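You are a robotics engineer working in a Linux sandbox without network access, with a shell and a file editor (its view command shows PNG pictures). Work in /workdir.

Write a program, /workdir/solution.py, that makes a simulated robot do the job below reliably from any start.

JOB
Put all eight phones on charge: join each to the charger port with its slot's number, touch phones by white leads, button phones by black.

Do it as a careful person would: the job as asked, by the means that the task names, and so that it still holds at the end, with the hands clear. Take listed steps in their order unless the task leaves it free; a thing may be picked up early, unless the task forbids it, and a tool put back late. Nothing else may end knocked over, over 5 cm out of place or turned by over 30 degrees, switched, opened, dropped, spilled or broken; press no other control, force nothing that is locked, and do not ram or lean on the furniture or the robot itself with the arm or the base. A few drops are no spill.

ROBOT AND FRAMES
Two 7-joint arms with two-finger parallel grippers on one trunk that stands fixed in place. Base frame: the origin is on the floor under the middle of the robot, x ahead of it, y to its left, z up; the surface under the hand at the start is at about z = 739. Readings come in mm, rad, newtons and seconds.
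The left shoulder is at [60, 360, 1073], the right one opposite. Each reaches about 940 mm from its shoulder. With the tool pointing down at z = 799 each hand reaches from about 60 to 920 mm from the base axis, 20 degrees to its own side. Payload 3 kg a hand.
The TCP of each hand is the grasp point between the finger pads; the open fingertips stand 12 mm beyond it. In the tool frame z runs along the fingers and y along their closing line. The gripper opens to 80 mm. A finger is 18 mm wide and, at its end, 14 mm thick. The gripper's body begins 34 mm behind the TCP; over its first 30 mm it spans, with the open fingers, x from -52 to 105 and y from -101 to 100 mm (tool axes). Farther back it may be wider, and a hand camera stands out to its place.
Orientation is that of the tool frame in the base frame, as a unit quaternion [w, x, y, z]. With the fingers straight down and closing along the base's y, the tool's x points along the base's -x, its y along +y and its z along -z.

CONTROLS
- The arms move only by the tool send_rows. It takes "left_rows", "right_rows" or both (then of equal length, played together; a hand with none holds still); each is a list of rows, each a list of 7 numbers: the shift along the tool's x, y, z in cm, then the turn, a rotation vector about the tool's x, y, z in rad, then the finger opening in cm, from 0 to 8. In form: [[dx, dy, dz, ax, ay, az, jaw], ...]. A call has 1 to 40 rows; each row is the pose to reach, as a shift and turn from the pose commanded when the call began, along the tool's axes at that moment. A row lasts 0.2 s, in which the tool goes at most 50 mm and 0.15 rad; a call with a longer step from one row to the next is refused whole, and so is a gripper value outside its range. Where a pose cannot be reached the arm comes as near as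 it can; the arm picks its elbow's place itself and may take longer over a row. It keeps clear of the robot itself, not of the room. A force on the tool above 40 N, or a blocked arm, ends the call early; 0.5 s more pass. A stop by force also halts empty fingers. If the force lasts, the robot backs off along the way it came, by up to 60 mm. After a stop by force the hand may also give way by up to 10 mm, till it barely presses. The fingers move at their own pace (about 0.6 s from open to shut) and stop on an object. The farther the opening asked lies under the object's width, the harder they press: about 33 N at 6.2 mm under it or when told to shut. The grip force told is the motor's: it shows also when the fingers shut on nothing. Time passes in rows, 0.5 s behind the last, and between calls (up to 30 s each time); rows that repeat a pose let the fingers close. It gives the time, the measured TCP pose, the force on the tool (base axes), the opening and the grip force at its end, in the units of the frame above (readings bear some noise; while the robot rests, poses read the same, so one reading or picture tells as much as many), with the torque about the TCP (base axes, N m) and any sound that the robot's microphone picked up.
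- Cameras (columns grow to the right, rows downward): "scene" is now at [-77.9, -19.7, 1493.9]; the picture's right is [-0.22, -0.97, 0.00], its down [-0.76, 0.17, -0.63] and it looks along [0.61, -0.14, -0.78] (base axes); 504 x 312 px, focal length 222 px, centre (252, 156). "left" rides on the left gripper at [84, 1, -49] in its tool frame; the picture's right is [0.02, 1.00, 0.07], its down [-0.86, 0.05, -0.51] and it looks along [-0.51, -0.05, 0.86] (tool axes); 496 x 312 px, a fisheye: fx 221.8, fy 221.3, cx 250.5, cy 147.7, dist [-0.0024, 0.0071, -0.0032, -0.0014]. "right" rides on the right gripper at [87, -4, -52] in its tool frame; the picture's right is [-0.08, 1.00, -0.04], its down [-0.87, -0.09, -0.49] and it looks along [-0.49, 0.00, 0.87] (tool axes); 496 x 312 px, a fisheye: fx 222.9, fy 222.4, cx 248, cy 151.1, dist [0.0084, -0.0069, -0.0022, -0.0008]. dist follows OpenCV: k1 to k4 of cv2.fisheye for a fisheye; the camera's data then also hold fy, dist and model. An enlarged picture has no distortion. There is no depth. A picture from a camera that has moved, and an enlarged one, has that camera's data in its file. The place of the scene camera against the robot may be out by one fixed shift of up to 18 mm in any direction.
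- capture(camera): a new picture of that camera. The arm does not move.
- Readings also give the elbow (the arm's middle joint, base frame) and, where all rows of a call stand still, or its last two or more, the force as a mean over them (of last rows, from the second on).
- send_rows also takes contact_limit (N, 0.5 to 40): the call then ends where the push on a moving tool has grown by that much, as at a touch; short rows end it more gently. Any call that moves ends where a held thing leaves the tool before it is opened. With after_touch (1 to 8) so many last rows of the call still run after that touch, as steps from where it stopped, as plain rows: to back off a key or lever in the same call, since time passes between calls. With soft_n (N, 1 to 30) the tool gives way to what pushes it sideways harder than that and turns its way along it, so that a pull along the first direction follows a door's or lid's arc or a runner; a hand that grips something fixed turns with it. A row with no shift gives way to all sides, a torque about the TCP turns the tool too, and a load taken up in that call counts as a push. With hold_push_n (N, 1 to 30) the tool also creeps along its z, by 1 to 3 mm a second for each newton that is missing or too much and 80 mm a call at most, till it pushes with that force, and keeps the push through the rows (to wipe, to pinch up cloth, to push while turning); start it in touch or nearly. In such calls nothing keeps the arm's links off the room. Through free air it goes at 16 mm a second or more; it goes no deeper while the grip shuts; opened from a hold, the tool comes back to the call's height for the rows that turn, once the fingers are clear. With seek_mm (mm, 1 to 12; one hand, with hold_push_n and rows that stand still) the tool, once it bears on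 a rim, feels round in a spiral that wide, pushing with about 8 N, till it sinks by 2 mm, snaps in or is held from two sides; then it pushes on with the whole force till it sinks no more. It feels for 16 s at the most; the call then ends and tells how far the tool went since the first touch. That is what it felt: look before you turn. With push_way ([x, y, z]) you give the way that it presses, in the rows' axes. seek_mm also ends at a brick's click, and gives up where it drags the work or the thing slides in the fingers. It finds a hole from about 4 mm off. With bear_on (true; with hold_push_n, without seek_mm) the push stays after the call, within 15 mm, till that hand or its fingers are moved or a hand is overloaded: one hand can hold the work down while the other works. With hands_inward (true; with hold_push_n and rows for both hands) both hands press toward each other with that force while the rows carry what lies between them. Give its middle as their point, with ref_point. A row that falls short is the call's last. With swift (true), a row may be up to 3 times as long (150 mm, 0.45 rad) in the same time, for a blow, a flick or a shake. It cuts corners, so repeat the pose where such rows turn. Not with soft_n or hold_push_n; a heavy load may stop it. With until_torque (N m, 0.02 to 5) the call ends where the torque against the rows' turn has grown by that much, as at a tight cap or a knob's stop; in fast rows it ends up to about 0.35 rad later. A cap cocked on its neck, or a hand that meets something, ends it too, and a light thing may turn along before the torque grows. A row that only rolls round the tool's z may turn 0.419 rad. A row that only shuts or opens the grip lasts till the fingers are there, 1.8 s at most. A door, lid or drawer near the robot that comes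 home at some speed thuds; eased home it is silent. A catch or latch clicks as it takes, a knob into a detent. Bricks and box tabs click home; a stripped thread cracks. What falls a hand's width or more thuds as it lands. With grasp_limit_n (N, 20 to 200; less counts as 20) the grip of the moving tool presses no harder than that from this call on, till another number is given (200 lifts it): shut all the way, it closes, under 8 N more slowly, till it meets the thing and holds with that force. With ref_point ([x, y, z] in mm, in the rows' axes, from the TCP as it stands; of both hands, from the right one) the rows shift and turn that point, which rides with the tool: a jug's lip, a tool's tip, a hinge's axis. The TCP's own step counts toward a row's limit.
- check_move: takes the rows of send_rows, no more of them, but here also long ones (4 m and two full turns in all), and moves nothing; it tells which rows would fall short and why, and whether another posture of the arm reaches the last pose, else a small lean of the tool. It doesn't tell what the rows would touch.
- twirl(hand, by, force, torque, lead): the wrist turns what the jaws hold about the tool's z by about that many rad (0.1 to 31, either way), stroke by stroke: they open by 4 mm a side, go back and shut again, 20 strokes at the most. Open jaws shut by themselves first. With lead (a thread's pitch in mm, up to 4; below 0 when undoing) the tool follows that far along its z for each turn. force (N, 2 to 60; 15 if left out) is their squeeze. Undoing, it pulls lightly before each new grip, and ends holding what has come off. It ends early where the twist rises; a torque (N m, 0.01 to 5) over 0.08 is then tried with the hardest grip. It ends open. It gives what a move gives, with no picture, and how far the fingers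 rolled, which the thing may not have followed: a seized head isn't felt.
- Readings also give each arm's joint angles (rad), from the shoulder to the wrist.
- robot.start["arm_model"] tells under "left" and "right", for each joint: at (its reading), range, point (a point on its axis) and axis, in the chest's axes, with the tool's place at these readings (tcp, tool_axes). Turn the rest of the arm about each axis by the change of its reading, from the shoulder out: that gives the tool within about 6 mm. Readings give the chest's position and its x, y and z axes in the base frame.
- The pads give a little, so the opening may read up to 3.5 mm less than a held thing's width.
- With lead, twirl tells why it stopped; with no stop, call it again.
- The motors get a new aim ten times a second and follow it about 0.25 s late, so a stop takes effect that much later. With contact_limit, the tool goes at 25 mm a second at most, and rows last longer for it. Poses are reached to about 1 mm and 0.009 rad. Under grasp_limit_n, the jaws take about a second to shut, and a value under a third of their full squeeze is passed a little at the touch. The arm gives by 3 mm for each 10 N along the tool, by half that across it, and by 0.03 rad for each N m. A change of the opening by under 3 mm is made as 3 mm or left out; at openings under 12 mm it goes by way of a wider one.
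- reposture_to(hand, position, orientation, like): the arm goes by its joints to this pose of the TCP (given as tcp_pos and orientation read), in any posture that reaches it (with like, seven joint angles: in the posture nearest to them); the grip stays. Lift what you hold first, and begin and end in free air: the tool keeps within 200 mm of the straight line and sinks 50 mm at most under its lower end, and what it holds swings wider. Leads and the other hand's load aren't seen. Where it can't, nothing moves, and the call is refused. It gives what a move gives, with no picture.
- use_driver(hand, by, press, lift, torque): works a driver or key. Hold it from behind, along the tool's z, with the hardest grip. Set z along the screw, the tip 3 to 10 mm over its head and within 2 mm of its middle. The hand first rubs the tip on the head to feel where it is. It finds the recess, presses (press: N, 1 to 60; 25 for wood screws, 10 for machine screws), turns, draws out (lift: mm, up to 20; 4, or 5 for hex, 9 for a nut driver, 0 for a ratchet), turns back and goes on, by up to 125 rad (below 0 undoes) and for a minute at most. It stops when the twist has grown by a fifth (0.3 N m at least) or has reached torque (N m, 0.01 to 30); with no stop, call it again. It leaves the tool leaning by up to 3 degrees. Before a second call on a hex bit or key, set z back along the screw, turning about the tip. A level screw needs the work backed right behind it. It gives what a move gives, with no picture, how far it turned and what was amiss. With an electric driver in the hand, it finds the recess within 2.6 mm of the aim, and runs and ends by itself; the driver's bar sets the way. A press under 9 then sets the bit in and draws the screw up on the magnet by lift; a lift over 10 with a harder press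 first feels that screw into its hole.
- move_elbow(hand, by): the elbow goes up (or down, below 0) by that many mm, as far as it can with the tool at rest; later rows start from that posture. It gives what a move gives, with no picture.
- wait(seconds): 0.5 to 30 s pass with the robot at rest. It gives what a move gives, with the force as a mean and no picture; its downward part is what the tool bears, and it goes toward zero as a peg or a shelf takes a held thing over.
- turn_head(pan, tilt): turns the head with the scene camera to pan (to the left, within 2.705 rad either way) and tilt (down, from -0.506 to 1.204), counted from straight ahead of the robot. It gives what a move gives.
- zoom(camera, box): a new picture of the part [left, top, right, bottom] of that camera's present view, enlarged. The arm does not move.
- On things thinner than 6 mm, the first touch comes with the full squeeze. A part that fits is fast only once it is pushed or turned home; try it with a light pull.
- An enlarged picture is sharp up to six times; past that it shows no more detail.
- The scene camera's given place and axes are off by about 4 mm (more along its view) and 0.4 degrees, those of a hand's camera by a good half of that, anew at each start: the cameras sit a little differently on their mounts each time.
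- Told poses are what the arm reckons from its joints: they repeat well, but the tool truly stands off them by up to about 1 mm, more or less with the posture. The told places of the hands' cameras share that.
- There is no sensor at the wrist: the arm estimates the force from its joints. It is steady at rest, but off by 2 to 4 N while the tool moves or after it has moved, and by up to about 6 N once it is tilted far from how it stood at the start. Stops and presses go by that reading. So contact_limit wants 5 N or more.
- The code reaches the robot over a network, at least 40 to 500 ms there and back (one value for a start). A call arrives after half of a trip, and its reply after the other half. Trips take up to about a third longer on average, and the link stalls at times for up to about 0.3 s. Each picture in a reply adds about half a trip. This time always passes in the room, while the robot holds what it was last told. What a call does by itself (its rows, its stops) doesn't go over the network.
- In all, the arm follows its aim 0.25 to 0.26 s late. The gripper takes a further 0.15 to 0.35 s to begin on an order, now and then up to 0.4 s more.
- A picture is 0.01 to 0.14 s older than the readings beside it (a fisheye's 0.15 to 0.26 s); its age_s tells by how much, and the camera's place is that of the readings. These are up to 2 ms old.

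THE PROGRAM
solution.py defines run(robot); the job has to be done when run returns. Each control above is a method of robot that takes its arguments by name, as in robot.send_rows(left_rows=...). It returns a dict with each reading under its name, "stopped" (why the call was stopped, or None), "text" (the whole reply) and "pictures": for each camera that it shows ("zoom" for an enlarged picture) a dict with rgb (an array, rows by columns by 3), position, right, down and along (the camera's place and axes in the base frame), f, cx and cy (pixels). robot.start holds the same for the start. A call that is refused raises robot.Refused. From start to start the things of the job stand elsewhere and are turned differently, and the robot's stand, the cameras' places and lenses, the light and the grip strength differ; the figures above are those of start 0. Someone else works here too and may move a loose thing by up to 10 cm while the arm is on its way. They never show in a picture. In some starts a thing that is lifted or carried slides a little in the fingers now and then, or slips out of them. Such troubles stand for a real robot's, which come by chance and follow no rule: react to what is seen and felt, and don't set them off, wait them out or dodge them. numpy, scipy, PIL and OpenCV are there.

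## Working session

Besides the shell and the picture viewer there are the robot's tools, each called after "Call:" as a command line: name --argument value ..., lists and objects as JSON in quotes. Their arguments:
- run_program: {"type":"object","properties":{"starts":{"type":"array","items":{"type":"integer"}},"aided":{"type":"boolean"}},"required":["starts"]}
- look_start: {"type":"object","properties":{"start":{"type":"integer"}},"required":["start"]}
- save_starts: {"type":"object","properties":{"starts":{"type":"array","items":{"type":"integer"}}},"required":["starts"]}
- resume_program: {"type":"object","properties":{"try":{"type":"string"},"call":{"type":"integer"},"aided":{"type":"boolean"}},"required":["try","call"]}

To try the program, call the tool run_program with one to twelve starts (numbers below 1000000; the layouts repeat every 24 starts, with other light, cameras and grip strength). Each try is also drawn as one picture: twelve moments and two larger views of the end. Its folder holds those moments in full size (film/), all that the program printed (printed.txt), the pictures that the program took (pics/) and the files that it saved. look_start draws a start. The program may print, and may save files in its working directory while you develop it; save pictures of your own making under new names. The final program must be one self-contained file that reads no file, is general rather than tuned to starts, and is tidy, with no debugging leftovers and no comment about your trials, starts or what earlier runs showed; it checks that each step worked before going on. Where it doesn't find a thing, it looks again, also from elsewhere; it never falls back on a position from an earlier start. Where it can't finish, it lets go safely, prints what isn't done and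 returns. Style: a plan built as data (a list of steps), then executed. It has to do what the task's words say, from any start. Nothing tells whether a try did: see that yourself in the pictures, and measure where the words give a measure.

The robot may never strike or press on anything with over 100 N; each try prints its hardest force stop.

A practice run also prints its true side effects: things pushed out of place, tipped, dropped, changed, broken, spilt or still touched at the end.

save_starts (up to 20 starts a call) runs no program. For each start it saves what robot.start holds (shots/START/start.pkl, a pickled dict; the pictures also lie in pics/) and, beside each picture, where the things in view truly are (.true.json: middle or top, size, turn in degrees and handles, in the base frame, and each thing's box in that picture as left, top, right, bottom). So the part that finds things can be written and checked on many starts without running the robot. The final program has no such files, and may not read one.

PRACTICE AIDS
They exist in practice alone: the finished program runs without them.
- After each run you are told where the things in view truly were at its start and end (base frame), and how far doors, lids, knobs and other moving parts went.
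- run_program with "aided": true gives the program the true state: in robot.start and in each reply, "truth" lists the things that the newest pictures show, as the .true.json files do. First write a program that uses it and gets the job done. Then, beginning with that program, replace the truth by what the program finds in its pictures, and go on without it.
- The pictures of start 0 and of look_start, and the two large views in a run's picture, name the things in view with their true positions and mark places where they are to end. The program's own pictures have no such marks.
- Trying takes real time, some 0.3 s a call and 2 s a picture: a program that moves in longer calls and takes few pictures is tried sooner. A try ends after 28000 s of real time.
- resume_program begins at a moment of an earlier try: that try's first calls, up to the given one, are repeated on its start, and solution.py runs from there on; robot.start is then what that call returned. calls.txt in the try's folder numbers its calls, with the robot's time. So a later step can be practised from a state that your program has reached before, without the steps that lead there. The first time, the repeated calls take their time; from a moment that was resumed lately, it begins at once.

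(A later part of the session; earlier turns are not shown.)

```bash
cd /workdir && sed -n 1,290p parts/70_handle.py
```

```text
# ---------------------------------------------------------------- seeing a plug

def outermost(width, thick, radius, way):
    """The point of a rounded cross-section that lies farthest in a direction."""
    return np.sign(way) * vec(0, width / 2 - radius, thick / 2 - radius) + radius * way


def plug_edges(kind, eyes, whole=True):
    """The outlines (n, m, 2, 3) of a plug, or of its front, from the eyes (n, 3), all in its own frame."""
    toward = unit(eyes * (0, 1, 1))
    aside = np.cross(toward, EX)
    body, pin = (kind.width, kind.thick, BODY_ROUND), (kind.pin_width, kind.pin_thick, kind.pin_round)
    tip = np.subtract(pin, kind.pin_round * vec(1, 1, 0.5))
    tip_ridge = outermost(*tip, toward) * np.sign(kind.pin - eyes[:, :1]) + kind.pin * EX
    front_ridge = np.where(eyes[:, :1] > 0, outermost(*pin, toward), outermost(*body, toward))
    back_ridge = outermost(*body, toward) - BODY_ROUND * toward - BODY * EX
    edges = []
    for way in (aside, -aside):
        side, pin_side = outermost(*body, way), outermost(*pin, way)
        edges += [(side - near * EX, side - far * EX)
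                  for near, far in ((1, 4), (4, 7), (7, 12), (12, 17), (17, 22))[:5 if whole else 2]]
        edges += [(pin_side + x * EX, pin_side + (x + 0.33 * kind.pin) * EX) for x in kind.pin * vec(0.22, 0.55)]
        edges += [(tip_ridge, outermost(*tip, way) + kind.pin * EX),
                  (front_ridge, np.where(eyes[:, :1] > 0, pin_side, side))]
        edges += [(back_ridge, side - BODY_ROUND * way - BODY * EX),
                  (2.65 * way - (BODY + 2) * EX, 2.3 * way - (BODY + SLEEVE - 1) * EX)] * whole
    return np.moveaxis(np.array(edges), 2, 0)


def fit_plug(views, kind, pose, limits, front_only=()):
    """The plug's pose near a given one, and how well it shows; some views may show its front only.

    The limits are shifts along its axes and turns about them, counted at the middle of its body.
    """
    def poses(values):
        axes = pose[1] @ turn(values[:, 3:] * (0, 1, 1)) @ turn(values[:, 3:] * (1, 0, 0))
        return pose[0] + (values[:, :3] - BODY / 2 * EX) @ pose[1].T + BODY / 2 * axes[..., 0], axes

    def outline(view, values):
        places, axes = poses(values)
        eyes = ((view.place - places)[:, None] @ axes)[:, 0]
        edges = plug_edges(kind, eyes, view not in front_only)
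        return places[:, None, None] + edges @ np.swapaxes(axes, 1, 2)[:, None]

    values, score = fit_outline(views, outline, limits, limits[:2].max())
    found = tuple(part[0] for part in poses(values[None]))
    note("fit", views[0].picture["call"], kind.width, score, values[:3], np.degrees(values[3:]))  # dev
    keep(f"fit{views[0].picture['call']}" if pose[1][2, 0] < -0.8 else f"lie{kind.width:.0f}_{views[0].picture['call']}", (*views, kind.width, found, pose, limits))  # dev
    return found, score


def recognise(views, plug, *stages):
    """The lying plug that the views show near a supposed one, fitted within ever closer limits, and how well."""
    fits = []
    for kind in (CHARGER_PLUG, PHONE_PLUGS[plug.colour]):
        place, axes = plug.pose
        for limits in stages:
            (place, axes), score = fit_plug(views, kind, (vec(*place[:2], 6.5), axes), limits)
        yaw, pitch, roll = Rotation.from_matrix(axes).as_euler("ZYX")
        fits.append((Plug(kind, plug.colour, place, yaw, plug.likeness, pitch, roll), score))
    best = max(fits, key=lambda fit: fit[1])[0]; note("identify" if len(stages) == 1 else "lies", plug.colour, plug.kind.width, plug.likeness, "is", best.kind.width, *[f[1] for f in fits], best.place, np.degrees([best.yaw, best.pitch, best.roll]))  # dev
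    return max(fits, key=lambda fit: fit[1] + 0.005 * (fit[0].kind is plug.kind))


def look_closer(arm, plug, above):
    """The plug as it shows from two places above it."""
    forward, aside = (unit(axis * (1, 1, 0)) for axis in above[1].T[:2])
    shifts = [-55 * forward + 25 * aside, -55 * forward - 25 * aside, 45 * aside, -45 * aside, 45 * forward]
    views = []
    for pose in next((pair for pair in ([shifted(above, shift), above] for shift in shifts)
                      if arm.can_follow(pair, 12)), [above]):
        if not arm.follow([pose], jaw=70):
            raise Setback("the hand met something above the plug")
        views.append(arm.look(plug.at(-9), 36))
    plug, score = recognise(views, plug, vec(7, 6, 3.3, 1.57, 0.2, 0.15), vec(2, 2, 3.3, 1.57, 0.25, 0.06))
    if score < 0.3:
        raise Setback("the plug is not where it was")
    return plug


# ---------------------------------------------------------------- taking hold of a lead

PADS_GIVE = 0.5
SHORT_END = 115.0   # a lead held farther behind its plug hangs down by both ends
AT_WALL = 190.0
# Turn and lift of a hand that takes a plug by its front and leaves the rest of it to the other hand.
FLAT_STANCES = [(0, -0.1), (np.pi, 0), (0, 0.25), (np.pi, -0.25), (0, 0.45)]
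EDGE_STANCES = [(0, -0.3), (0, -0.1)]


def finger_drop(tool):
    """How far the fingers reach under the TCP."""
    return 12 * abs(tool[2, 2]) + 9 * abs(tool[2, 0])


@dataclass
class Hold:
    """A place to take a lead, so far behind the root of a plug's pin; yaw is the way toward its tip.

    With a jaw of 0 the shut fingers come down beside the cord, to rake it along.
    """
    plug: Plug
    behind: float
    centre: np.ndarray
    yaw: float
    skew: float
    lift: float
    jaw: float

    def tool(self, turned, lift):
        return attitude(self.yaw + self.skew + turned, lift)

    def pose(self, centre=None, turned=0.0):
        tool = self.tool(turned, self.lift)
        centre = self.centre if centre is None else centre
        return vec(*(centre - 5 * tool[:, 2])[:2], finger_drop(tool)), tool

    @property
    def opening(self):
        return [raised(self.pose(), 100), self.pose()]

    def litter(self, chart):
        """How much of any lead lies where the fingers come down."""
        return chart.littered(self.centre, self.yaw + self.skew, (-10, 11), (self.jaw / 2 - 1, self.jaw / 2 + 15))

    def has_room(self, obstacles):
        return hand_gap(self.pose(), obstacles, self.jaw) > 4

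    def snags(self, crossings):
        """Whether a lead that lies across would catch in the cord's bend as this one is lifted."""
        return any(min(self.behind, FOLD) - 35 < behind < max(self.behind, FOLD) + 35 for behind in crossings)


def front_holds(chart, plug, obstacles):
    holds = [Hold(plug, 5 * abs(lift) - 2.5, plug.at(2.5 - 5 * abs(lift)), plug.yaw, skew, lift, plug.kind.width + 9)
             for skew, lift in (EDGE_STANCES if plug.on_edge else FLAT_STANCES)]
    note("front", plug.kind.width, plug.place, np.degrees(plug.yaw), [(h.litter(chart), round(hand_gap(h.pose(), obstacles))) for h in holds])  # dev
    return [hold for hold in holds if hold.litter(chart) < 10 and hold.has_room(obstacles)]


def any_holds(chart, plug, obstacles):
    """The places on a plug and its cord where the hand has room, each with its drawback."""
    cord = chart.cord(plug)
    grips = [(60, Hold(plug, 11, plug.at(-11), plug.yaw, 0, 0, plug.kind.width + 9))]
    for i in range(12, 94, 2):
        behind, yaw = 4 * i, bearing(cord[i - 2] - cord[i + 2])
        if chart.read(chart.clutter, cord[i - 2:i + 3]).min() < 0.5:
            continue
        alone = chart.littered(cord[i], yaw, (-14, 15), (0.5, 9), plug) < 12
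        for skew in span(0.75, 0.25) if alone and behind < 280 else ():
            jaw = 17 + 22 * abs(np.tan(skew))
            drawback = 100 + 2 * jaw + (behind if behind <= SHORT_END else 160 + 1.5 * abs(behind - FOLD))
            grips.append((drawback, Hold(plug, behind, cord[i], yaw, skew, 0, jaw)))
        if AT_WALL < cord[i, 0] < cord[int(FOLD / 2) - i, 0] - 15 and abs(np.sin(yaw)) > 0.7:
            inside = cord[i] + (12 + 14 * abs(np.cos(yaw))) * EX
            grips.append((400 + 0.3 * abs(behind - FOLD), Hold(plug, FOLD, inside, np.pi, 0, 0, 0)))
    holds = []
    for drawback, grip in grips:
        litter = grip.litter(chart)
        for lift in (0, 0.25, -0.25, -0.45) if litter < (130 if grip.behind < BODY else 10 if grip.jaw else 40) else ():
            holds += [(drawback + 2 * litter + abs(lift) * (100 + 400 * abs(grip.skew)),
                       replace(grip, skew=grip.skew + flip, lift=lift)) for flip in (0, np.pi)]
    return [(drawback, hold) for drawback, hold in holds if hold.has_room(obstacles)]


def check_grip(arm, kind=None):
    """Make sure that the fingers hold a plug of that kind, or else any part of a lead."""
    least, most = (kind.thick - 1.8, np.hypot(kind.width, kind.thick)) if kind else (0.4, 19)
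    if not least < arm.opening < most:
        raise Setback("the fingers do not hold what they should")


def close_on(arm, kind=None):
    arm.glide(jaw=0, rest=2)
    note("closed", arm.name, kind and kind.width, arm.opening, arm.reading("finger_force"), arm.force)  # dev
    check_grip(arm, kind)


def reach_and_close(arm, poses, jaw, kind=None):
    """Go along the poses and shut the fingers on a plug, or else draw back."""
    arm.glide(jaw=jaw, rest=3)
    try:
        if not arm.follow(poses[1:], pace=5, contact_limit=10):
            raise Setback("the fingers met something on their way to the plug")
        close_on(arm, kind)
    except Setback:
        arm.glide(jaw=jaw, rest=2)
        arm.follow(poses[-2::-1])
        raise


def take_hold(arm, hold, kind=None):
    """From above a hold, feel the way down to the bench and shut the fingers; returns how high they stand."""
    if hold.behind < BODY:
        plug = hold.plug = look_closer(arm, hold.plug, raised(hold.pose(), 70))
        hold.centre, hold.yaw, hold.jaw = plug.at(-hold.behind), plug.yaw, plug.kind.width + 9
        if kind not in (None, plug.kind):
            raise Setback("the plug is of another kind")
    pose = hold.pose()
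    arm.glide(jaw=hold.jaw, rest=3)
    if arm.follow([raised(pose, 30), raised(pose, 20), raised(pose, 12)]):
        arm.follow([raised(pose, -6)], pace=1.0, contact_limit=6)
    rise = arm.measured()[0][2] - pose[0][2] + (0.7 if hold.behind < BODY else 0.3)
    note("touch", rise, arm.force)  # dev
    if rise > 6.5:
        raise Setback("the fingers met something above the bench")
    arm.follow([raised(pose, rise)])
    if hold.jaw:
        close_on(arm, kind)
    return rise


def carry(arm, stops, kind=None):
    """Take what the fingers hold through poses or postures."""
    for stop in stops:
        if isinstance(stop, tuple):
            arrived = arm.follow([stop])
        else:
            arrived = arm.swing(stop) or not arm.reply["stopped"] and arm.follow([arm.linkage.pose(stop)])
        if not arrived:
            raise Setback("the hand was stopped with the lead")
        if "pop" in arm.reply.get("heard", ""):
            raise Setback("the lead was pulled out of its port")
        if np.linalg.norm(arm.force) > 9: note("FORCE", arm.force)  # dev
        check_grip(arm, kind)


def release(arm):
    """Open the fingers, then spread them so that no cord stays on their pads, and draw them up."""
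    arm.glide(jaw=min(max(arm.opening + 10, 20), 80), rest=2)
    arm.glide(arm.position + 10 * EZ)
    room = gap(placed(HAND[FINGERS], arm.position, arm.tool), HAND[FINGERS, 3], FIXTURES)
    arm.glide(jaw=np.clip(10 + 2 * room, arm.jaw, 80), rest=3)
    arm.glide(vec(*arm.position[:2], max(arm.position[2], 112)), pace=30)


def put_down(arm, places):
    """Take the lead by some places to a spot on the bench and let go of it, or else where the hand is."""
    note("PUT DOWN", arm.name, arm.opening, places[-1])  # dev
    in_front = vec(min(arm.position[0], -70), arm.position[1], max(arm.position[2], 150))
    try:
        arm.other.park()
        for turned in (0, 0.8, -0.8, 1.6, -1.6):
            tool = turn(EZ * turned) @ plumb(arm.tool)
            low = places[-1] + 38 * EZ, tool
            chain = arm.onward([(in_front, plumb(arm.tool)), *((place, tool) for place in places[:-1])],
                               [raised(low, 70), low])
            if chain:
                carry(arm, [*chain, raised(low, 30)])
                return arm.follow([low], pace=3, contact_limit=6)
    finally:
        release(arm)


# ---------------------------------------------------------------- from hand to hand

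SLANT = 0.6   # of the right hand's fingers against the plug, so that its cord passes the gripper
IN_HAND = turn(EY * SLANT) @ vec(-2, 0, 25), turn(EY * SLANT) @ np.column_stack([EZ, -EY, EX])


def meetings(place):
    """Poses in which a plug can pass from the left hand to the right, with its cord hanging between them."""
    between = turn(EX * (np.pi / 2 - SLANT) / 2) @ np.column_stack([-EZ, EX, -EY])
    return [(place + ahead * EX, turn(EY * tilt) @ between) for tilt in (0.9, 1.15, 0.65, -0.7) for ahead in (0, 25)]


def drawn_back(pose):
    return shifted(pose, -70 * pose[1][:, 2])


def taking(meeting):
    """The right hand's way to a plug that is held out: square to its face, which keeps the cord behind the fingers."""
    pose = holding(meeting, IN_HAND)
    return [shifted(pose, 60 * meeting[1][:, 2]), pose]


def roll_in_grip(plug, opening):
    """How a plug is rolled between the fingers: mostly flat or on edge, but it may jam by its corners."""
    kind, rolls = plug.kind, np.radians(span(90, 3))
    across = np.column_stack([0 * rolls, np.cos(rolls), np.sin(rolls)])
    widths = 2 * np.sum(outermost(kind.width, kind.thick, BODY_ROUND, across) * across, 1)
    doubts = (((widths - PADS_GIVE - opening) / 0.4) ** 2 + (np.sin(rolls - plug.roll) / 0.3) ** 2
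              + 4 * (np.abs(np.sin(2 * rolls)) > 0.01))
    return 0.0 if kind.pin_round else rolls[doubts.argmin()]


def held_pose(plug, tool_pose, roll=0.0):
    """The pose in the tool frame that a lying plug takes when the fingers shut on it."""
    place, axes = relative(plug.pose, tool_pose)
    along = unit(axes[:, 0] * (1, 0, 1))
```

```bash
cd /workdir && sed -n 290,560p parts/70_handle.py
```

```text
    along = unit(axes[:, 0] * (1, 0, 1))
    squared = np.column_stack([along, EY, np.cross(along, EY)])
    return place * (1, 0, 1), squared @ turn(EX * roll)


def offers(hold, held, start, place):
    """Ways for the left hand from a hold, by a start, to a meeting; each with the plug's pose there."""
    tool = hold.tool(0, 0)
    for meeting in meetings(place):
        sides = [holding((meeting[0], meeting[1] @ turn(EX * roll)), held) for roll in (0, np.pi)]
        offer = max(sides, key=lambda pose: pose[1][:, 2] @ (meeting[1][:, 2] - 0.5 * EZ))
        taker = [ball(*sphere) for sphere in zip(placed(HAND, *holding(meeting, IN_HAND)), HAND[:, 3])]
        least = wrapped(bearing(plumb(offer[1])[:, 0]) - bearing(tool[:, 0]))
        for turned in (least, least - np.copysign(2 * np.pi, least)) if hand_gap(offer, taker[16:]) > 5 else ():
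            through = [(start + share * (meeting[0] - start), turn(EZ * share * turned) @ tool)
                       for share in np.linspace(0, 1, 4)]
            yield Way(hold.opening, through, [offer, drawn_back(offer)]), meeting


def hold_out(arm, hold, start, place):
    """From above a plug, take it by its front and hold it out at a meeting; returns its pose there."""
    kind = hold.plug.kind
    take_hold(arm, hold, kind)
    held = held_pose(hold.plug, arm.measured(), roll_in_grip(hold.plug, arm.opening))
    if roll_in_grip(hold.plug, arm.opening): note("ROLLED", np.degrees(roll_in_grip(hold.plug, arm.opening)))  # dev
    carry(arm, hold.opening[:1], kind)
    for way, meeting in offers(hold, held, start, place):
        chain = arm.onward(way.through, way.ending)
        if chain and len(arm.other.postures(taking(meeting))):
            carry(arm, chain, kind)
            note("offered", meeting[0], arm.opening, arm.joints)  # dev
            return meeting
    raise Setback("the hands can't meet")


def take_over(arm, kind, meeting, way_on):
    """Take the plug from the other hand; returns the postures that lead to the ending of its way on."""
    giver, opening = arm.other, taking(meeting)
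    chain = begin(arm, Way(opening, [(meeting[0], plumb(opening[0][1])), *way_on.through], way_on.ending))
    reach_and_close(arm, opening, kind.width + 14, kind)
    giver.glide(jaw=giver.opening + 10, rest=2)
    giver.follow([drawn_back((giver.position, giver.tool))])
    giver.park()
    return chain


# ---------------------------------------------------------------- plugging in

UPRIGHT = np.column_stack([-EZ, -EY, -EX])
PROBES = [(0, 0), (0, 0), (0, 0), (1.3, 0), (-1.3, 0), (0, 1.3), (0, -1.3), (2.6, 0), (-2.6, 0)]
HOVER = 7.0


def poised(mouth, kind, held, depth=0.0):
    """The tool's pose that has the plug upright with its tip that deep in the mouth."""
    roll = np.arctan2(held[1][1, 2], -held[1][1, 1]) if kind.pin_round else 0
    return holding((mouth + (kind.pin - depth) * EZ, UPRIGHT @ turn(EX * roll)), held)


def way_in(mouth, kind):
    """The right hand's last poses, down to the seat."""
    stops = [(-25, 30, 95), (-18, 3, 45), (-18, 3, 14)] if kind is CHARGER_PLUG else [(-25, 0, 60), (-5, 0, 15)]
    return [shifted(poised(mouth, kind, IN_HAND), stop) for stop in [*stops, -kind.pin * EZ]]


def watch(arm, mouth):
    """Put the left hand where its camera sees a mouth from the side."""
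    for azimuth in (1.4, 1.5, 1.25):
        toward = -np.cos(0.45) * heading(azimuth) - np.sin(0.45) * EZ
        across = unit(np.cross(toward, EZ))
        upright = np.column_stack([across, np.cross(toward, across), toward])
        stands = [holding((mouth - distance * toward, upright @ turn(EZ * roll)), (arm.lens_place, arm.lens_axes))
                  for distance in (320, 400) for roll in np.pi + vec(0, 0.8, -0.8, 1.6, -1.6)]
        for stand in stands:
            if arm.travel(arm.postures([stand], WITH_CORDS + [row + ball(0 * EZ, 25) for row in arm.other.bulk()])):
                note("watch", azimuth, stand[0], arm.joints)  # dev
                return
    raise Setback("the left hand can't watch the plug go in")


class Insertion:
    """The right hand seats the plug that it holds, guided by the cameras of both hands."""

    def __init__(self, arm, kind, mouth):
        self.arm, self.kind, self.mouth = arm, kind, mouth
        self.held = IN_HAND
        self.camera_errors = np.zeros((2, 3))
        self.background = self.side_view()

    @property
    def tip(self):
        place, axes = nested(self.arm.measured(), self.held)
        return place + self.kind.pin * axes[:, 0]

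    @property
    def sunk(self):
        return self.mouth[2] - self.tip[2]

    def poise(self, depth, aside=(0, 0), pace=2):
        self.arm.follow([poised(self.mouth + vec(*aside, 0), self.kind, self.held, depth)], pace=pace)

    def side_view(self):
        return self.arm.other.look(self.mouth + vec(-6, 0, 16), 38)

    def sight(self, reach):
        """See how the plug stands to the mouth, and take that as the way it is held; False if it doesn't show."""
        views = [self.arm.look((self.mouth + self.tip) / 2 + 12 * EZ, 33), self.side_view()]
        for view, error, limits in zip(views, self.camera_errors, (vec(0, 3.3, 2), vec(2.8, 0, 2.5))):
            if self.sunk < -4:
                found, score = find_rim(view, self.mouth, self.kind.rim, limits)
                ray = unit(self.mouth - view.place)
                error[:] = np.cross(ray, np.cross(found - self.mouth, ray)) if score > 0.5 else error
                note("  mouth", error, score)  # dev
            view.place = view.place - error
        views[1].take_away(self.background)
        usual = reach * vec(1, 0.5, 1, 0.12 * (self.arm.opening > self.kind.width), 0.03, 0.015)
        pose, score = None, 0.0
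        for limits in [usual, usual * (1.6, 1, 2, 1, 3.3, 1)][:1 + (reach > 3)]:
            fit = fit_plug(views, self.kind, nested(self.arm.measured(), self.held), limits, views[1:])
            if fit[1] > max(0.28, score + 0.02):
                pose, score = fit
        if pose:
            self.held = relative(pose, self.arm.measured())
        return bool(pose)

    def push_on(self, most, travel):
        """Push down step by step till the force reads that much; True once the plug snaps home."""
        arm = self.arm
        for _ in range(int(travel / 2.5)):
            if "snap" in arm.heard or arm.force[2] > most or not arm.glide(arm.position - 2.5 * EZ, pace=1.5):
                break
            note("  push", self.sunk, arm.force, arm.opening)  # dev
        return "snap" in arm.heard

    def rock(self):
        """Tip a jammed plug a little each way, till it slips on; True if it snaps home."""
        arm, sunk = self.arm, self.sunk
        position, tool = arm.position, arm.tool
        pivot = self.tip + position - arm.measured()[0]
        for axis in (EY, -EY, EX, -EX, 0 * EZ):
            tilt = turn(0.045 * axis)
            arm.follow([(pivot + tilt @ (position - pivot), tilt @ tool)], rest=1)
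            note("  rock", axis, self.sunk, arm.force)  # dev
            if "snap" in arm.heard or self.sunk > sunk + 1.5:
                break
        return "snap" in arm.heard

    def sweep(self, way):
        """Skim the tip over the port, to push aside a cord that lies across it."""
        for depth, aside in ((-14, (-20 * way, 12)), (-0.7, (-20 * way, 12)), (-0.7, (7 * way, 2.5))):
            self.poise(depth, aside, pace=5)

    def probe(self, aside):
        """Lower the plug and push, harder once it has entered; True if it snaps home."""
        arm, pin = self.arm, self.kind.pin
        self.poise(-1.9, aside)
        aim = 2 * vec(*aside) - (self.tip - self.mouth)[:2]
        self.poise(-1.3, aim)
        unloaded = arm.force[2]
        self.poise(5, aim, pace=1.5)
        note("  probe", aside, self.sunk, arm.force - unloaded * EZ, self.tip - self.mouth)  # dev
        snapped = self.push_on(unloaded + 13, pin + 10) or self.sunk > 1.2 and (
            self.push_on(unloaded + 18, pin + 5) or self.rock() or self.push_on(unloaded + 27, pin))
        if snapped: note("SEATED", self.kind.width, aside, self.sunk, arm.force[2] - unloaded, self.tip - self.mouth)  # dev
        arm.glide(vec(*arm.position[:2], arm.measured()[0][2]), pace=4)
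        return snapped

    def loosen(self):
        """Open the fingers just clear of the plug, away from its neighbour."""
        arm = self.arm
        arm.glide(arm.position + 0.7 * EY, jaw=max(arm.opening + 3.3, 12.2), rest=2)

    def press_home(self):
        """Press on the back of a plug that stands part of the way in."""
        arm = self.arm
        note("PRESS HOME", self.sunk)  # dev
        height, above = arm.position[2], self.tip + (self.kind.pin + BODY + 2) * EZ - arm.tool @ vec(9, 0, 12)
        self.loosen()
        arm.glide(vec(*arm.position[:2], above[2]), above, pace=5)
        arm.glide(jaw=6.2, rest=3)
        snapped = self.push_on(arm.force[2] + 29, self.kind.pin + 14)
        arm.glide(above, pace=5)
        arm.glide(above - 22 * EX, vec(above[0] - 22, above[1], height), pace=8, jaw=14)
        return snapped

    def hover(self):
        """See how the plug is held and bring it over the mouth; False if the hand can't seat it as it is held."""
        arm, crowded = self.arm, self.kind is CHARGER_PLUG
        self.sight(7)
        place, tool = poised(self.mouth, self.kind, self.held, 0.6 * self.kind.pin)
        if place[2] - finger_drop(tool) < self.mouth[2] or (
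                np.linalg.norm(rotvec_of(arm.tool.T @ tool)) > 0.25 and not arm.can_follow([(place, tool)], -3)):
            note("ASKEW", place, rotvec_of(arm.tool.T @ tool))  # dev
            return False
        if crowded and self.tip[0] < self.mouth[0] - 8:
            self.poise(-HOVER, (-18, 2.5), pace=6)
        self.poise(-HOVER, (0, 2.5 * crowded), pace=6)
        self.sight(2.5)
        return True

    def seat(self):
        """From in front of the mouth, bring the plug in; True if it snaps home."""
        arm, pin = self.arm, self.kind.pin
        arm.heard = ""
        for attempt, aside in enumerate(PROBES):
            check_grip(arm)
            if not self.hover():
                break
            if attempt and self.kind is CHARGER_PLUG:
                self.sweep(1 if attempt % 2 else -1)
            if self.probe(aside):
                return True
            felt = self.sunk
            if (self.sight(5) and max(pin / 2, 3.5) < self.sunk < min(felt + 2, pin + 1)
                    and np.linalg.norm((self.tip - self.mouth)[:2]) < 3):
                return self.press_home()
            note("  no snap, sunk", felt, self.sunk, self.tip - self.mouth)  # dev
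            arm.glide(arm.position + (HOVER + max(felt, self.sunk)) * EZ, pace=2)
        return False

    def let_go(self):
        """Draw the fingers back off the plug, let its cord fall free, and straighten the hand on the way up."""
        arm, in_charger = self.arm, self.kind is CHARGER_PLUG
        if not arm.jaw:
            self.loosen()
            arm.glide(arm.position + (vec(-30, 0, 4) if in_charger else vec(-20, 0, 2)), pace=8)
        for jaw in (38, 59, 80) if in_charger else ():
            arm.glide(arm.position + 12 * EY, jaw=jaw, rest=1)
        position, tool = arm.position, arm.tool
        arm.follow([(position + shift, turn(EY * angle) @ tool)
                    for shift, angle in (((-12, 4, 45), 0.1), ((-26, 10, 128), 0.4))])


def pull_out(arm, port):
    """Draw a plug out of its port by its sleeve."""
    sleeve = port + vec(-3, 0, BODY + 14), attitude(np.pi, 0)
    opening = [shifted(sleeve, shift) for shift in ((-50, 0, 120), (-26, 0, 20), (-26, 0, 0), (0, 0, 0))]
    note("UNPLUG")  # dev
    arm.other.park()
    if not arm.travel(arm.postures(opening)):
        raise Setback("the hand finds no way to the port")
    reach_and_close(arm, opening, 15)
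    arm.follow([raised(sleeve, 24)], pace=2)
    if "pop" in arm.heard:
        carry(arm, opening[:1])
    else:
        release(arm)


def plug_in(arm, kind, chain, mouth):
    """Carry the plug in the right hand to a mouth and seat it there."""
    *approach, near, _ = way_in(mouth, kind)
    carry(arm, [*chain, *approach], kind)
    watch(arm.other, mouth)
    insertion = Insertion(arm, kind, mouth)
    carry(arm, [near], kind)
    seated = insertion.seat()
    if seated or arm.jaw:
        with suppress(Setback):
            arm.other.park()
        insertion.let_go()
    else:
        arm.follow([near, *approach[::-1]])
    if not seated:
        raise Setback("the plug does not go in")
```

```bash
cd /workdir && cat parts/80_job.py
```

```text
# ---------------------------------------------------------------- the ways of a lead

HANGING = 435.0   # a lead held this high hangs clear of the bench
LANE_END = 400.0


def spots(xs, ys):
    return list(grid(xs, ys, [0]).reshape(-1, 3))


def lifted_clear(hold):
    """Where the hand goes to lift a lead off the bench, away from the rack."""
    x, y, _ = hold.centre
    return vec(np.clip(x, -70, 180), y if x < -40 else np.sign(y) * max(abs(y), 270), HANGING - min(hold.behind, 160))


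def to_port(port, far_end):
    """The right hand's way to set the hanging lead's end down by a spot and lay the lead toward the port."""
    ending = way_in(port, CHARGER_PLUG)
    hang = far_end + vec(-40, 35, HANGING), attitude(-2.3, 0)
    middle = vec(-70, (hang[0][1] + 2 * ending[0][0][1]) / 3, 200), attitude(-2.5, 0)
    return Way([], [hang, hang, raised(hang, -95), middle], ending)


def to_socket(socket, start):
    ending = way_in(socket, PHONE_PLUGS["white" if socket[0] > 128 else "black"])
    middle = vec(-20, (start[1] + socket[1]) / 2, ending[0][0][2])
    return Way([], [(middle, attitude(np.pi, -0.2))], ending)


def laying_out(hold, side, spot):
    """Ways to lift a lead clear and lay it along the bench, with its plug on a spot and its cord toward one side."""
    high = lifted_clear(hold)
    if hold.behind > SHORT_END:
        yaw, hang, last = hold.plug.yaw, spot + vec(0, 15 * side, high[2]), spot + 140 * side * EY
    else:
        yaw, last = hold.yaw, spot + side * min(hold.behind, 60) * EY
        hang = vec(np.clip(spot[0], -90, 0), side * (min(side * spot[1] + 280, LANE_END) - 70), high[2])
    corner = vec(-70, high[1], high[2]) if side * hang[1] < 200 else (high + hang) / 2
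    behind_rack = [raised(hold.pose(), 220)] * int(hold.centre[0] > 150 and abs(hold.centre[1]) < 270)
    least = wrapped(-side * np.pi / 2 - yaw)
    for turned in (least, least - np.copysign(2 * np.pi, least))[:1 + (abs(least) > 2)]:
        aloft = [(place, hold.tool(share * turned, 0)) for place, share in zip((high, corner, hang), (0, 0.5, 1))]
        end = hold.pose(last, turned)
        yield Way(hold.opening, [*behind_rack, *aloft, aloft[-1], raised(aloft[-1], -75)], [raised(end, 60), end])


def shifting(hold, spot, yaw):
    """The way to lay a plugged lead's free end on a spot."""
    end = hold.pose(spot - hold.behind * heading(yaw), wrapped(yaw - hold.yaw))
    return Way(hold.opening, [], [raised(end, 70), end])


def along_bench(hold, places, height):
    path = [raised(hold.pose(place), height) for place in (hold.centre, *places)]
    return Way(hold.opening, [], [*hold.opening, *path], drags=True)


def dragging(hold):
    """Ways to draw a lead over the bench, from the wall into the open."""
    for y in np.sign(hold.centre[1]) * vec(400, 370):
        places = [vec(x, y, 0) for x in (min(hold.centre[0], 235), 150 - 0.7 * hold.behind)]
        yield along_bench(hold, places, 1.5 if hold.jaw else 0)


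def sliding(hold, chart):
    """Ways to slide a lead out from under others, to where the bench is clearest."""
    cord, others = chart.cord(hold.plug), cv2.GaussianBlur(chart.others(hold.plug), (0, 0), 10)
    weights = 1 + 2 * (np.abs(4 * np.arange(len(cord)) - FOLD) < 50)

    def cost(shift):
        there = cord + shift
        astray = ((there[:, 0] > AT_WALL) | (there[:, 0] < -150) | (np.abs(there[:, 1]) > 430)
                  | (gap(there[:, None], 0, [*CHARGER, RACK]) < 10))
        return weights @ (10 * chart.read(others, there) + astray) + np.linalg.norm(shift) / 20

    shifts = [length * heading(angle) for length in (70, 120) for angle in np.arange(12) * np.pi / 6]
    return [along_bench(hold, [hold.centre + shift], 10) for shift in sorted(shifts, key=cost)]


# ---------------------------------------------------------------- the job

class Job:
    def __init__(self, robot):
        self.robot = robot
        self.arms = self.left, self.right = Arm(robot, "left"), Arm(robot, "right")
        self.left.other, self.right.other = self.right, self.left
        self.random = np.random.default_rng(0)
        self.sockets = SOCKETS
        self.in_port = {}      # port number: the spot to which its lead's end was laid
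        self.in_phone = set()
        self.lane = None       # the latest chart of the left side
        self.tried = []        # the spots and holds used for the present lead
        self.laid = None       # where a plug was last laid, on top of all others
        self.other_ends = []   # where the other leads' phone plugs lay when the present lead was taken

    def clear_view(self):
        for arm in self.arms:
            if not arm.swing(PARKED):
                raise Setback(f"the {arm.name} arm can't be parked")

    def find_station(self):
        find_station(self.robot, self.arms)

    def calibrate(self):
        self.sockets = calibrate(self.arms)

    @property
    def obstacles(self):
        """What is in the way of a hand at the bench, with the plugs that stand in the charger."""
        return FIXTURES + [box(PORTS[n] - (12, 10, 0), PORTS[n] + (12, 10, 60)) for n in self.in_port]

    def meeting_place(self, least, most, height):
        """A place in front of the charger, as near to the robot's middle as y may be."""
        origin, axes = self.left.frame
        middle = (vec(origin[0] - 120, -30, 0) - origin) @ axes
        return vec(-120, np.clip(middle[1], least, most), height)

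    def wear(self, spot, reach=60):
        """How often places near this one have been tried in vain."""
        return sum(max(0, 1 - np.linalg.norm((spot - earlier)[:2]) / reach) for earlier in self.tried)

    def charts(self, colour, stands):
        """Charts from one stand after another, each given with its side of the bench."""
        return filter(None, (survey(self.arms, side, stand, colour) for side, stand in stands))

    def reach_for(self, arms, holds, ways):
        """Bring an arm above the first hold from which it can go one of its ways."""
        for hold in holds:
            able = [arm for arm in sorted(arms, key=lambda arm: -arm.side * hold.centre[1])
                    if len(arm.postures(hold.opening))]
            for arm, way, *plans in best_plans((arm, way) for way in islice(ways(hold), 4) for arm in able):
                arm.other.park()
                chain = arm.set_out(way, *plans)
                if chain:
                    self.tried.append(hold.centre)
                    note("reach", arm.name, hold.plug.colour, hold.plug.kind.width, hold.centre, np.degrees(hold.yaw), "hold", hold.behind, hold.skew, hold.lift, "to", way.ending[-1][0])  # dev
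                    return arm, hold, way, chain
        return None, None, None, None

    def crossings(self, chart, plug):
        """Where other leads may lie on a loose one; none count once it has been moved four times."""
        if self.laid is not None:
            nearest = min(chart.chargers + chart.ends, key=lambda other: np.linalg.norm(other.place - self.laid))
            if np.linalg.norm(plug.place - self.laid) < min(120, 50 + np.linalg.norm(nearest.place - self.laid)):
                return []
        found = chart.crossings(plug) if len(self.tried) < 8 else []  # dev
        if len(found): note("CROSSED", plug.place, found[0], found[-1])  # dev
        return chart.crossings(plug) if len(self.tried) < 8 else []

    def move_lead(self, chart, crossings, laying):
        """Take the lead of one of the plugs, each given with its crossings, and lay it elsewhere; returns where."""
        def snags(hold):
            return hold.snags(crossings[hold.plug])

        def ways(hold):
            if hold.behind > BODY and hold.centre[0] > AT_WALL:
                return dragging(hold)
            return sliding(hold, chart) if snags(hold) and len(self.tried) < 3 else laying(hold)

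        rated = [(drawback + snags(hold) * (250 + 1.5 * abs(hold.behind - FOLD))
                  + 150 * self.wear(hold.centre, 30) + self.random.uniform(0, 15), hold)
                 for plug in crossings for drawback, hold in any_holds(chart, plug, self.obstacles)]
        holds = [hold for _, hold in sorted(rated, key=lambda pair: pair[0])]
        arm, hold, way, chain = self.reach_for(self.arms, holds[:20] + holds[20:100:4], ways)
        if not arm:
            note("NOROOM", len(holds))  # dev
            return None
        note("move_lead", arm.name, hold.plug.colour, hold.plug.kind.width, "drag" * way.drags, "rake" * (not hold.jaw))  # dev
        on_top = not way.drags and not snags(hold)
        rise = take_hold(arm, hold)
        if way.drags:
            arm.follow([raised(pose, rise) for pose in way.ending[2:]], pace=12)
        else:
            carry(arm, [hold.opening[0], *chain, raised(way.ending[-1], 16)])
            arm.follow([raised(way.ending[-1], rise + 2)], pace=3, contact_limit=8)
        release(arm)
        place = nested(way.ending[-1], relative(hold.plug.pose, hold.pose()))[0] * (1, 1, 0)
        self.laid = place if on_top else None
        self.tried.append(way.ending[-1][0])
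        return place

    def pass_and_plug_in(self, chart, plug, place, mouth, way_on):
        """Take a plug as it lies, pass it to the right hand and seat it; False if it can't be taken so."""
        def start(hold):
            return lifted_clear(hold) if plug.kind is CHARGER_PLUG else hold.opening[0][0]

        def ways(hold):
            held = held_pose(plug, hold.pose(), plug.on_edge * np.pi / 2)
            return (way for way, _ in offers(hold, held, start(hold), place))

        arm, hold, _, _ = self.reach_for([self.left], front_holds(chart, plug, self.obstacles), ways)
        if arm:
            meeting = hold_out(self.left, hold, start(hold), place)
            plug_in(self.right, plug.kind, take_over(self.right, plug.kind, meeting, way_on), mouth)
        return bool(arm)

    def end_spots(self, number, chart, plug, farthest):
        """Spots for the free end of the lead with this plug, up to so far beside a port, the best first."""
        port = PORTS[number]

        def cost(spot):
            nearer = farthest - (spot - port)[1]
            confusion = sum(np.linalg.norm(spot - other) < 55 for other in self.other_ends)
            crowding = chart.littered(spot, np.pi / 2, (-40, 50), (0.5, 45), plug)
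            return nearer / 150 + abs(spot[0] + 80 + nearer / 4) / 70 + confusion + crowding / 400 + self.wear(spot)

        return sorted(spots([-110, -95, -80, -55], port[1] + np.arange(farthest, 69, -26)), key=cost)

    def loose_plugs(self, colour):
        """Charts with plugs of loose leads, charger plugs if any show. The left side is cleared first."""
        def hopeful(plugs):
            return sorted((plug for plug in plugs if self.wear(plug.place, 20) < 2), key=lambda plug: plug.place[0])

        stands = [OVER_SIDE if colour == "white" and not self.tried else OVER_LANE, OVER_BACK, OVER_SIDE]
        for chart in self.charts(colour, [(side, stand) for stand in stands for side in (1, -1)]):
            self.lane = chart if chart.side > 0 else self.lane
            if hopeful(chart.ends) and not hopeful(chart.chargers):
                others = self.charts(colour, [(chart.side, OVER_BACK)])
                chart = next((other for other in others if hopeful(other.chargers)), chart)
            for plugs in filter(None, (hopeful(chart.chargers), hopeful(chart.ends))):
                yield chart, plugs

    def lay_ready(self, chart, crossings):
        """Move one of the leads to where the left hand can take its plug; False if no hand has room."""
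        first = next(iter(crossings))
        side = 1 if first.place[1] > -60 else -1

        def cost(spot):
            hands = [(spot + vec(0, -15, 12), attitude(np.pi / 2 + spring, 0)) for spring in (-0.6, 0, 0.6)]
            cramped = sum(hand_gap(hand, self.obstacles) < 20 for hand in hands)
            return (cramped / 2 + abs(spot[1] - 190) / 400 + abs(spot[0] + 80) / 100 + self.wear(spot)
                    + (self.lane or chart).littered(spot, np.pi / 2, (-35, 36), (0.5, 40), first) / 300)

        best = sorted(spots([-115, -85], [30, 90, 150, 210]) + spots([-50, 0][:1 + side], [215]), key=cost)[:3]
        return self.move_lead(
            chart, crossings, lambda hold: (way for spot in best for way in laying_out(hold, side, spot))) is not None

    def leave_port(self, number):
        """Withdraw the right hand the way it came, so that a cord that it takes along falls on the bench."""
        self.left.park()
        hang = to_port(PORTS[number], self.in_port[number]).through[0]
        self.right.travel(self.right.postures([hang]))

    def take_to_port(self, number, chart, plug):
        """Plug a loose lead into a port; False if its plug can't be taken as it lies."""
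        port, own_end = PORTS[number], chart.partner(plug)
        self.other_ends = [end.place for end in chart.ends if end is not own_end]
        far_end = self.end_spots(number, chart, plug, 200)[0]
        note("far end", far_end)  # dev
        if self.pass_and_plug_in(chart, plug, self.meeting_place(20, 200, HANGING), port, to_port(port, far_end)):
            self.in_port[number], self.tried, self.laid = far_end, [], None
            self.leave_port(number)
        return number in self.in_port

    def plug_charger(self, number):
        for _ in range(5):
            for chart, plugs in self.loose_plugs(COLOURS[number]):
                crossings = {plug: self.crossings(chart, plug) for plug in plugs}
                ready = [plug for plug in plugs if plug.kind is CHARGER_PLUG and chart.side > 0
                         and self.wear(plug.place, 10) <= 1 and min(crossings[plug], default=CORD) > FOLD + 35]
                if any(self.take_to_port(number, chart, plug) for plug in ready):
                    return
                if self.lay_ready(chart, crossings):
                    break
            else:
                break
        raise Setback(f"no {COLOURS[number]} lead could be laid ready")

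    def free_end(self, number):
        """A chart with the phone plug of the lead in that port, if it shows."""
        port, expected = PORTS[number], self.in_port[number]
        for chart in self.charts(COLOURS[number], [(1, OVER_LANE), (1, OVER_SIDE), (-1, OVER_LANE)]):
            taken = [chart.partner(plug) for plug in chart.chargers]
            taken += [end for end in chart.ends for place in self.other_ends if np.linalg.norm(end.place - place) < 8]
            merits = {end: end.likeness + 0.1 * unit(end.place - port) @ heading(end.yaw)
                      - np.linalg.norm(end.place - expected) / 4000
                      for end in chart.ends if end not in taken and np.linalg.norm(end.place - port) < CORD + 30}
            if merits and len(chart.ends) > len(chart.chargers) - (chart.side > 0):
                return chart, max(merits, key=merits.get)
        return None, None

    def plug_phone(self, number):
        port, socket = PORTS[number], self.sockets[number]
        place = self.meeting_place(port[1] - 100, port[1] + 170, 230)
        for _ in range(4):
            chart, plug = self.free_end(number)
            if not plug or self.wear(plug.place, 20) > 2.5:
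                break
            note("free end", plug.place, np.degrees(plug.yaw), "off", plug.place - self.in_port[number])  # dev
            if (self.wear(plug.place, 10) <= 1
                    and self.pass_and_plug_in(chart, plug, place, socket, to_socket(socket, place))):
                return self.in_phone.add(number)
            best = self.end_spots(number, chart, plug, 278)[:3]
            laid = self.move_lead(chart, {plug: []},
                                  lambda hold: (shifting(hold, spot, bearing(spot - port)) for spot in best))
            if laid is None:
                break
            self.in_port[number] = laid
        pull_out(self.right, port)
        raise Setback("the lead's free end could not be taken")

    def connect(self, number):
        try:
            if number not in self.in_port:
                self.plug_charger(number)
                snapshot(self, self.index)  # dev
            self.plug_phone(number)
            self.tried, self.laid = [], None
            self.robot.zoom(camera="scene", box=[170, 80, 334, 200])  # dev
        except Setback as setback:
            note("SETBACK", setback)  # dev
            if "pop" in self.left.heard + self.right.heard:
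                self.in_port.pop(number, None)
            self.left.heard = self.right.heard = ""
            self.free_hands(number)
            raise

    def free_hands(self, number):
        """Lay down what a hand still holds, with the lead stretched out."""
        for arm in self.arms:
            if arm.jaw == 0 and arm.opening > 0.4 and arm.position[2] > 40:
                spot = vec(-85, 120, 0)
                stretched = [spot + vec(0, 210 * arm.side, height) for height in (HANGING, HANGING - 100)] + [spot]
                with suppress(Setback):
                    put_down(arm, [self.in_port[number]] if number in self.in_port else stretched)
            elif arm.jaw == 0 or arm.position[2] < 100:
                release(arm)

    def withdraw(self):
        for arm in self.arms:
            arm.park()
        self.robot.zoom(camera="scene", box=[190, 90, 314, 190])  # dev


PLAN = [("clear_view",), ("find_station",), ("calibrate",),
        *(("connect", number) for number in range(8, 0, -1)),
        ("withdraw",)]
TRIES = 6


def run(robot):  # dev
    try: run_(robot)  # dev
    except Exception: import traceback; note("CRASH"); print(traceback.format_exc()[-700:])  # dev
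def run_(robot):
    robot, job, first = dev_start(robot)  # dev
    for job.index, (name, *arguments) in list(enumerate(PLAN))[first:]:
        for attempt in range(TRIES):
            note("STEP", name, *arguments)  # dev
            snapshot(job, job.index)  # dev
            try:
                getattr(job, name)(*arguments)
                break
            except Setback as setback:
                note("setback", setback)  # dev
        else:
            print("Not done:", name, *arguments)
            if name != "connect":
                return job.withdraw()
```

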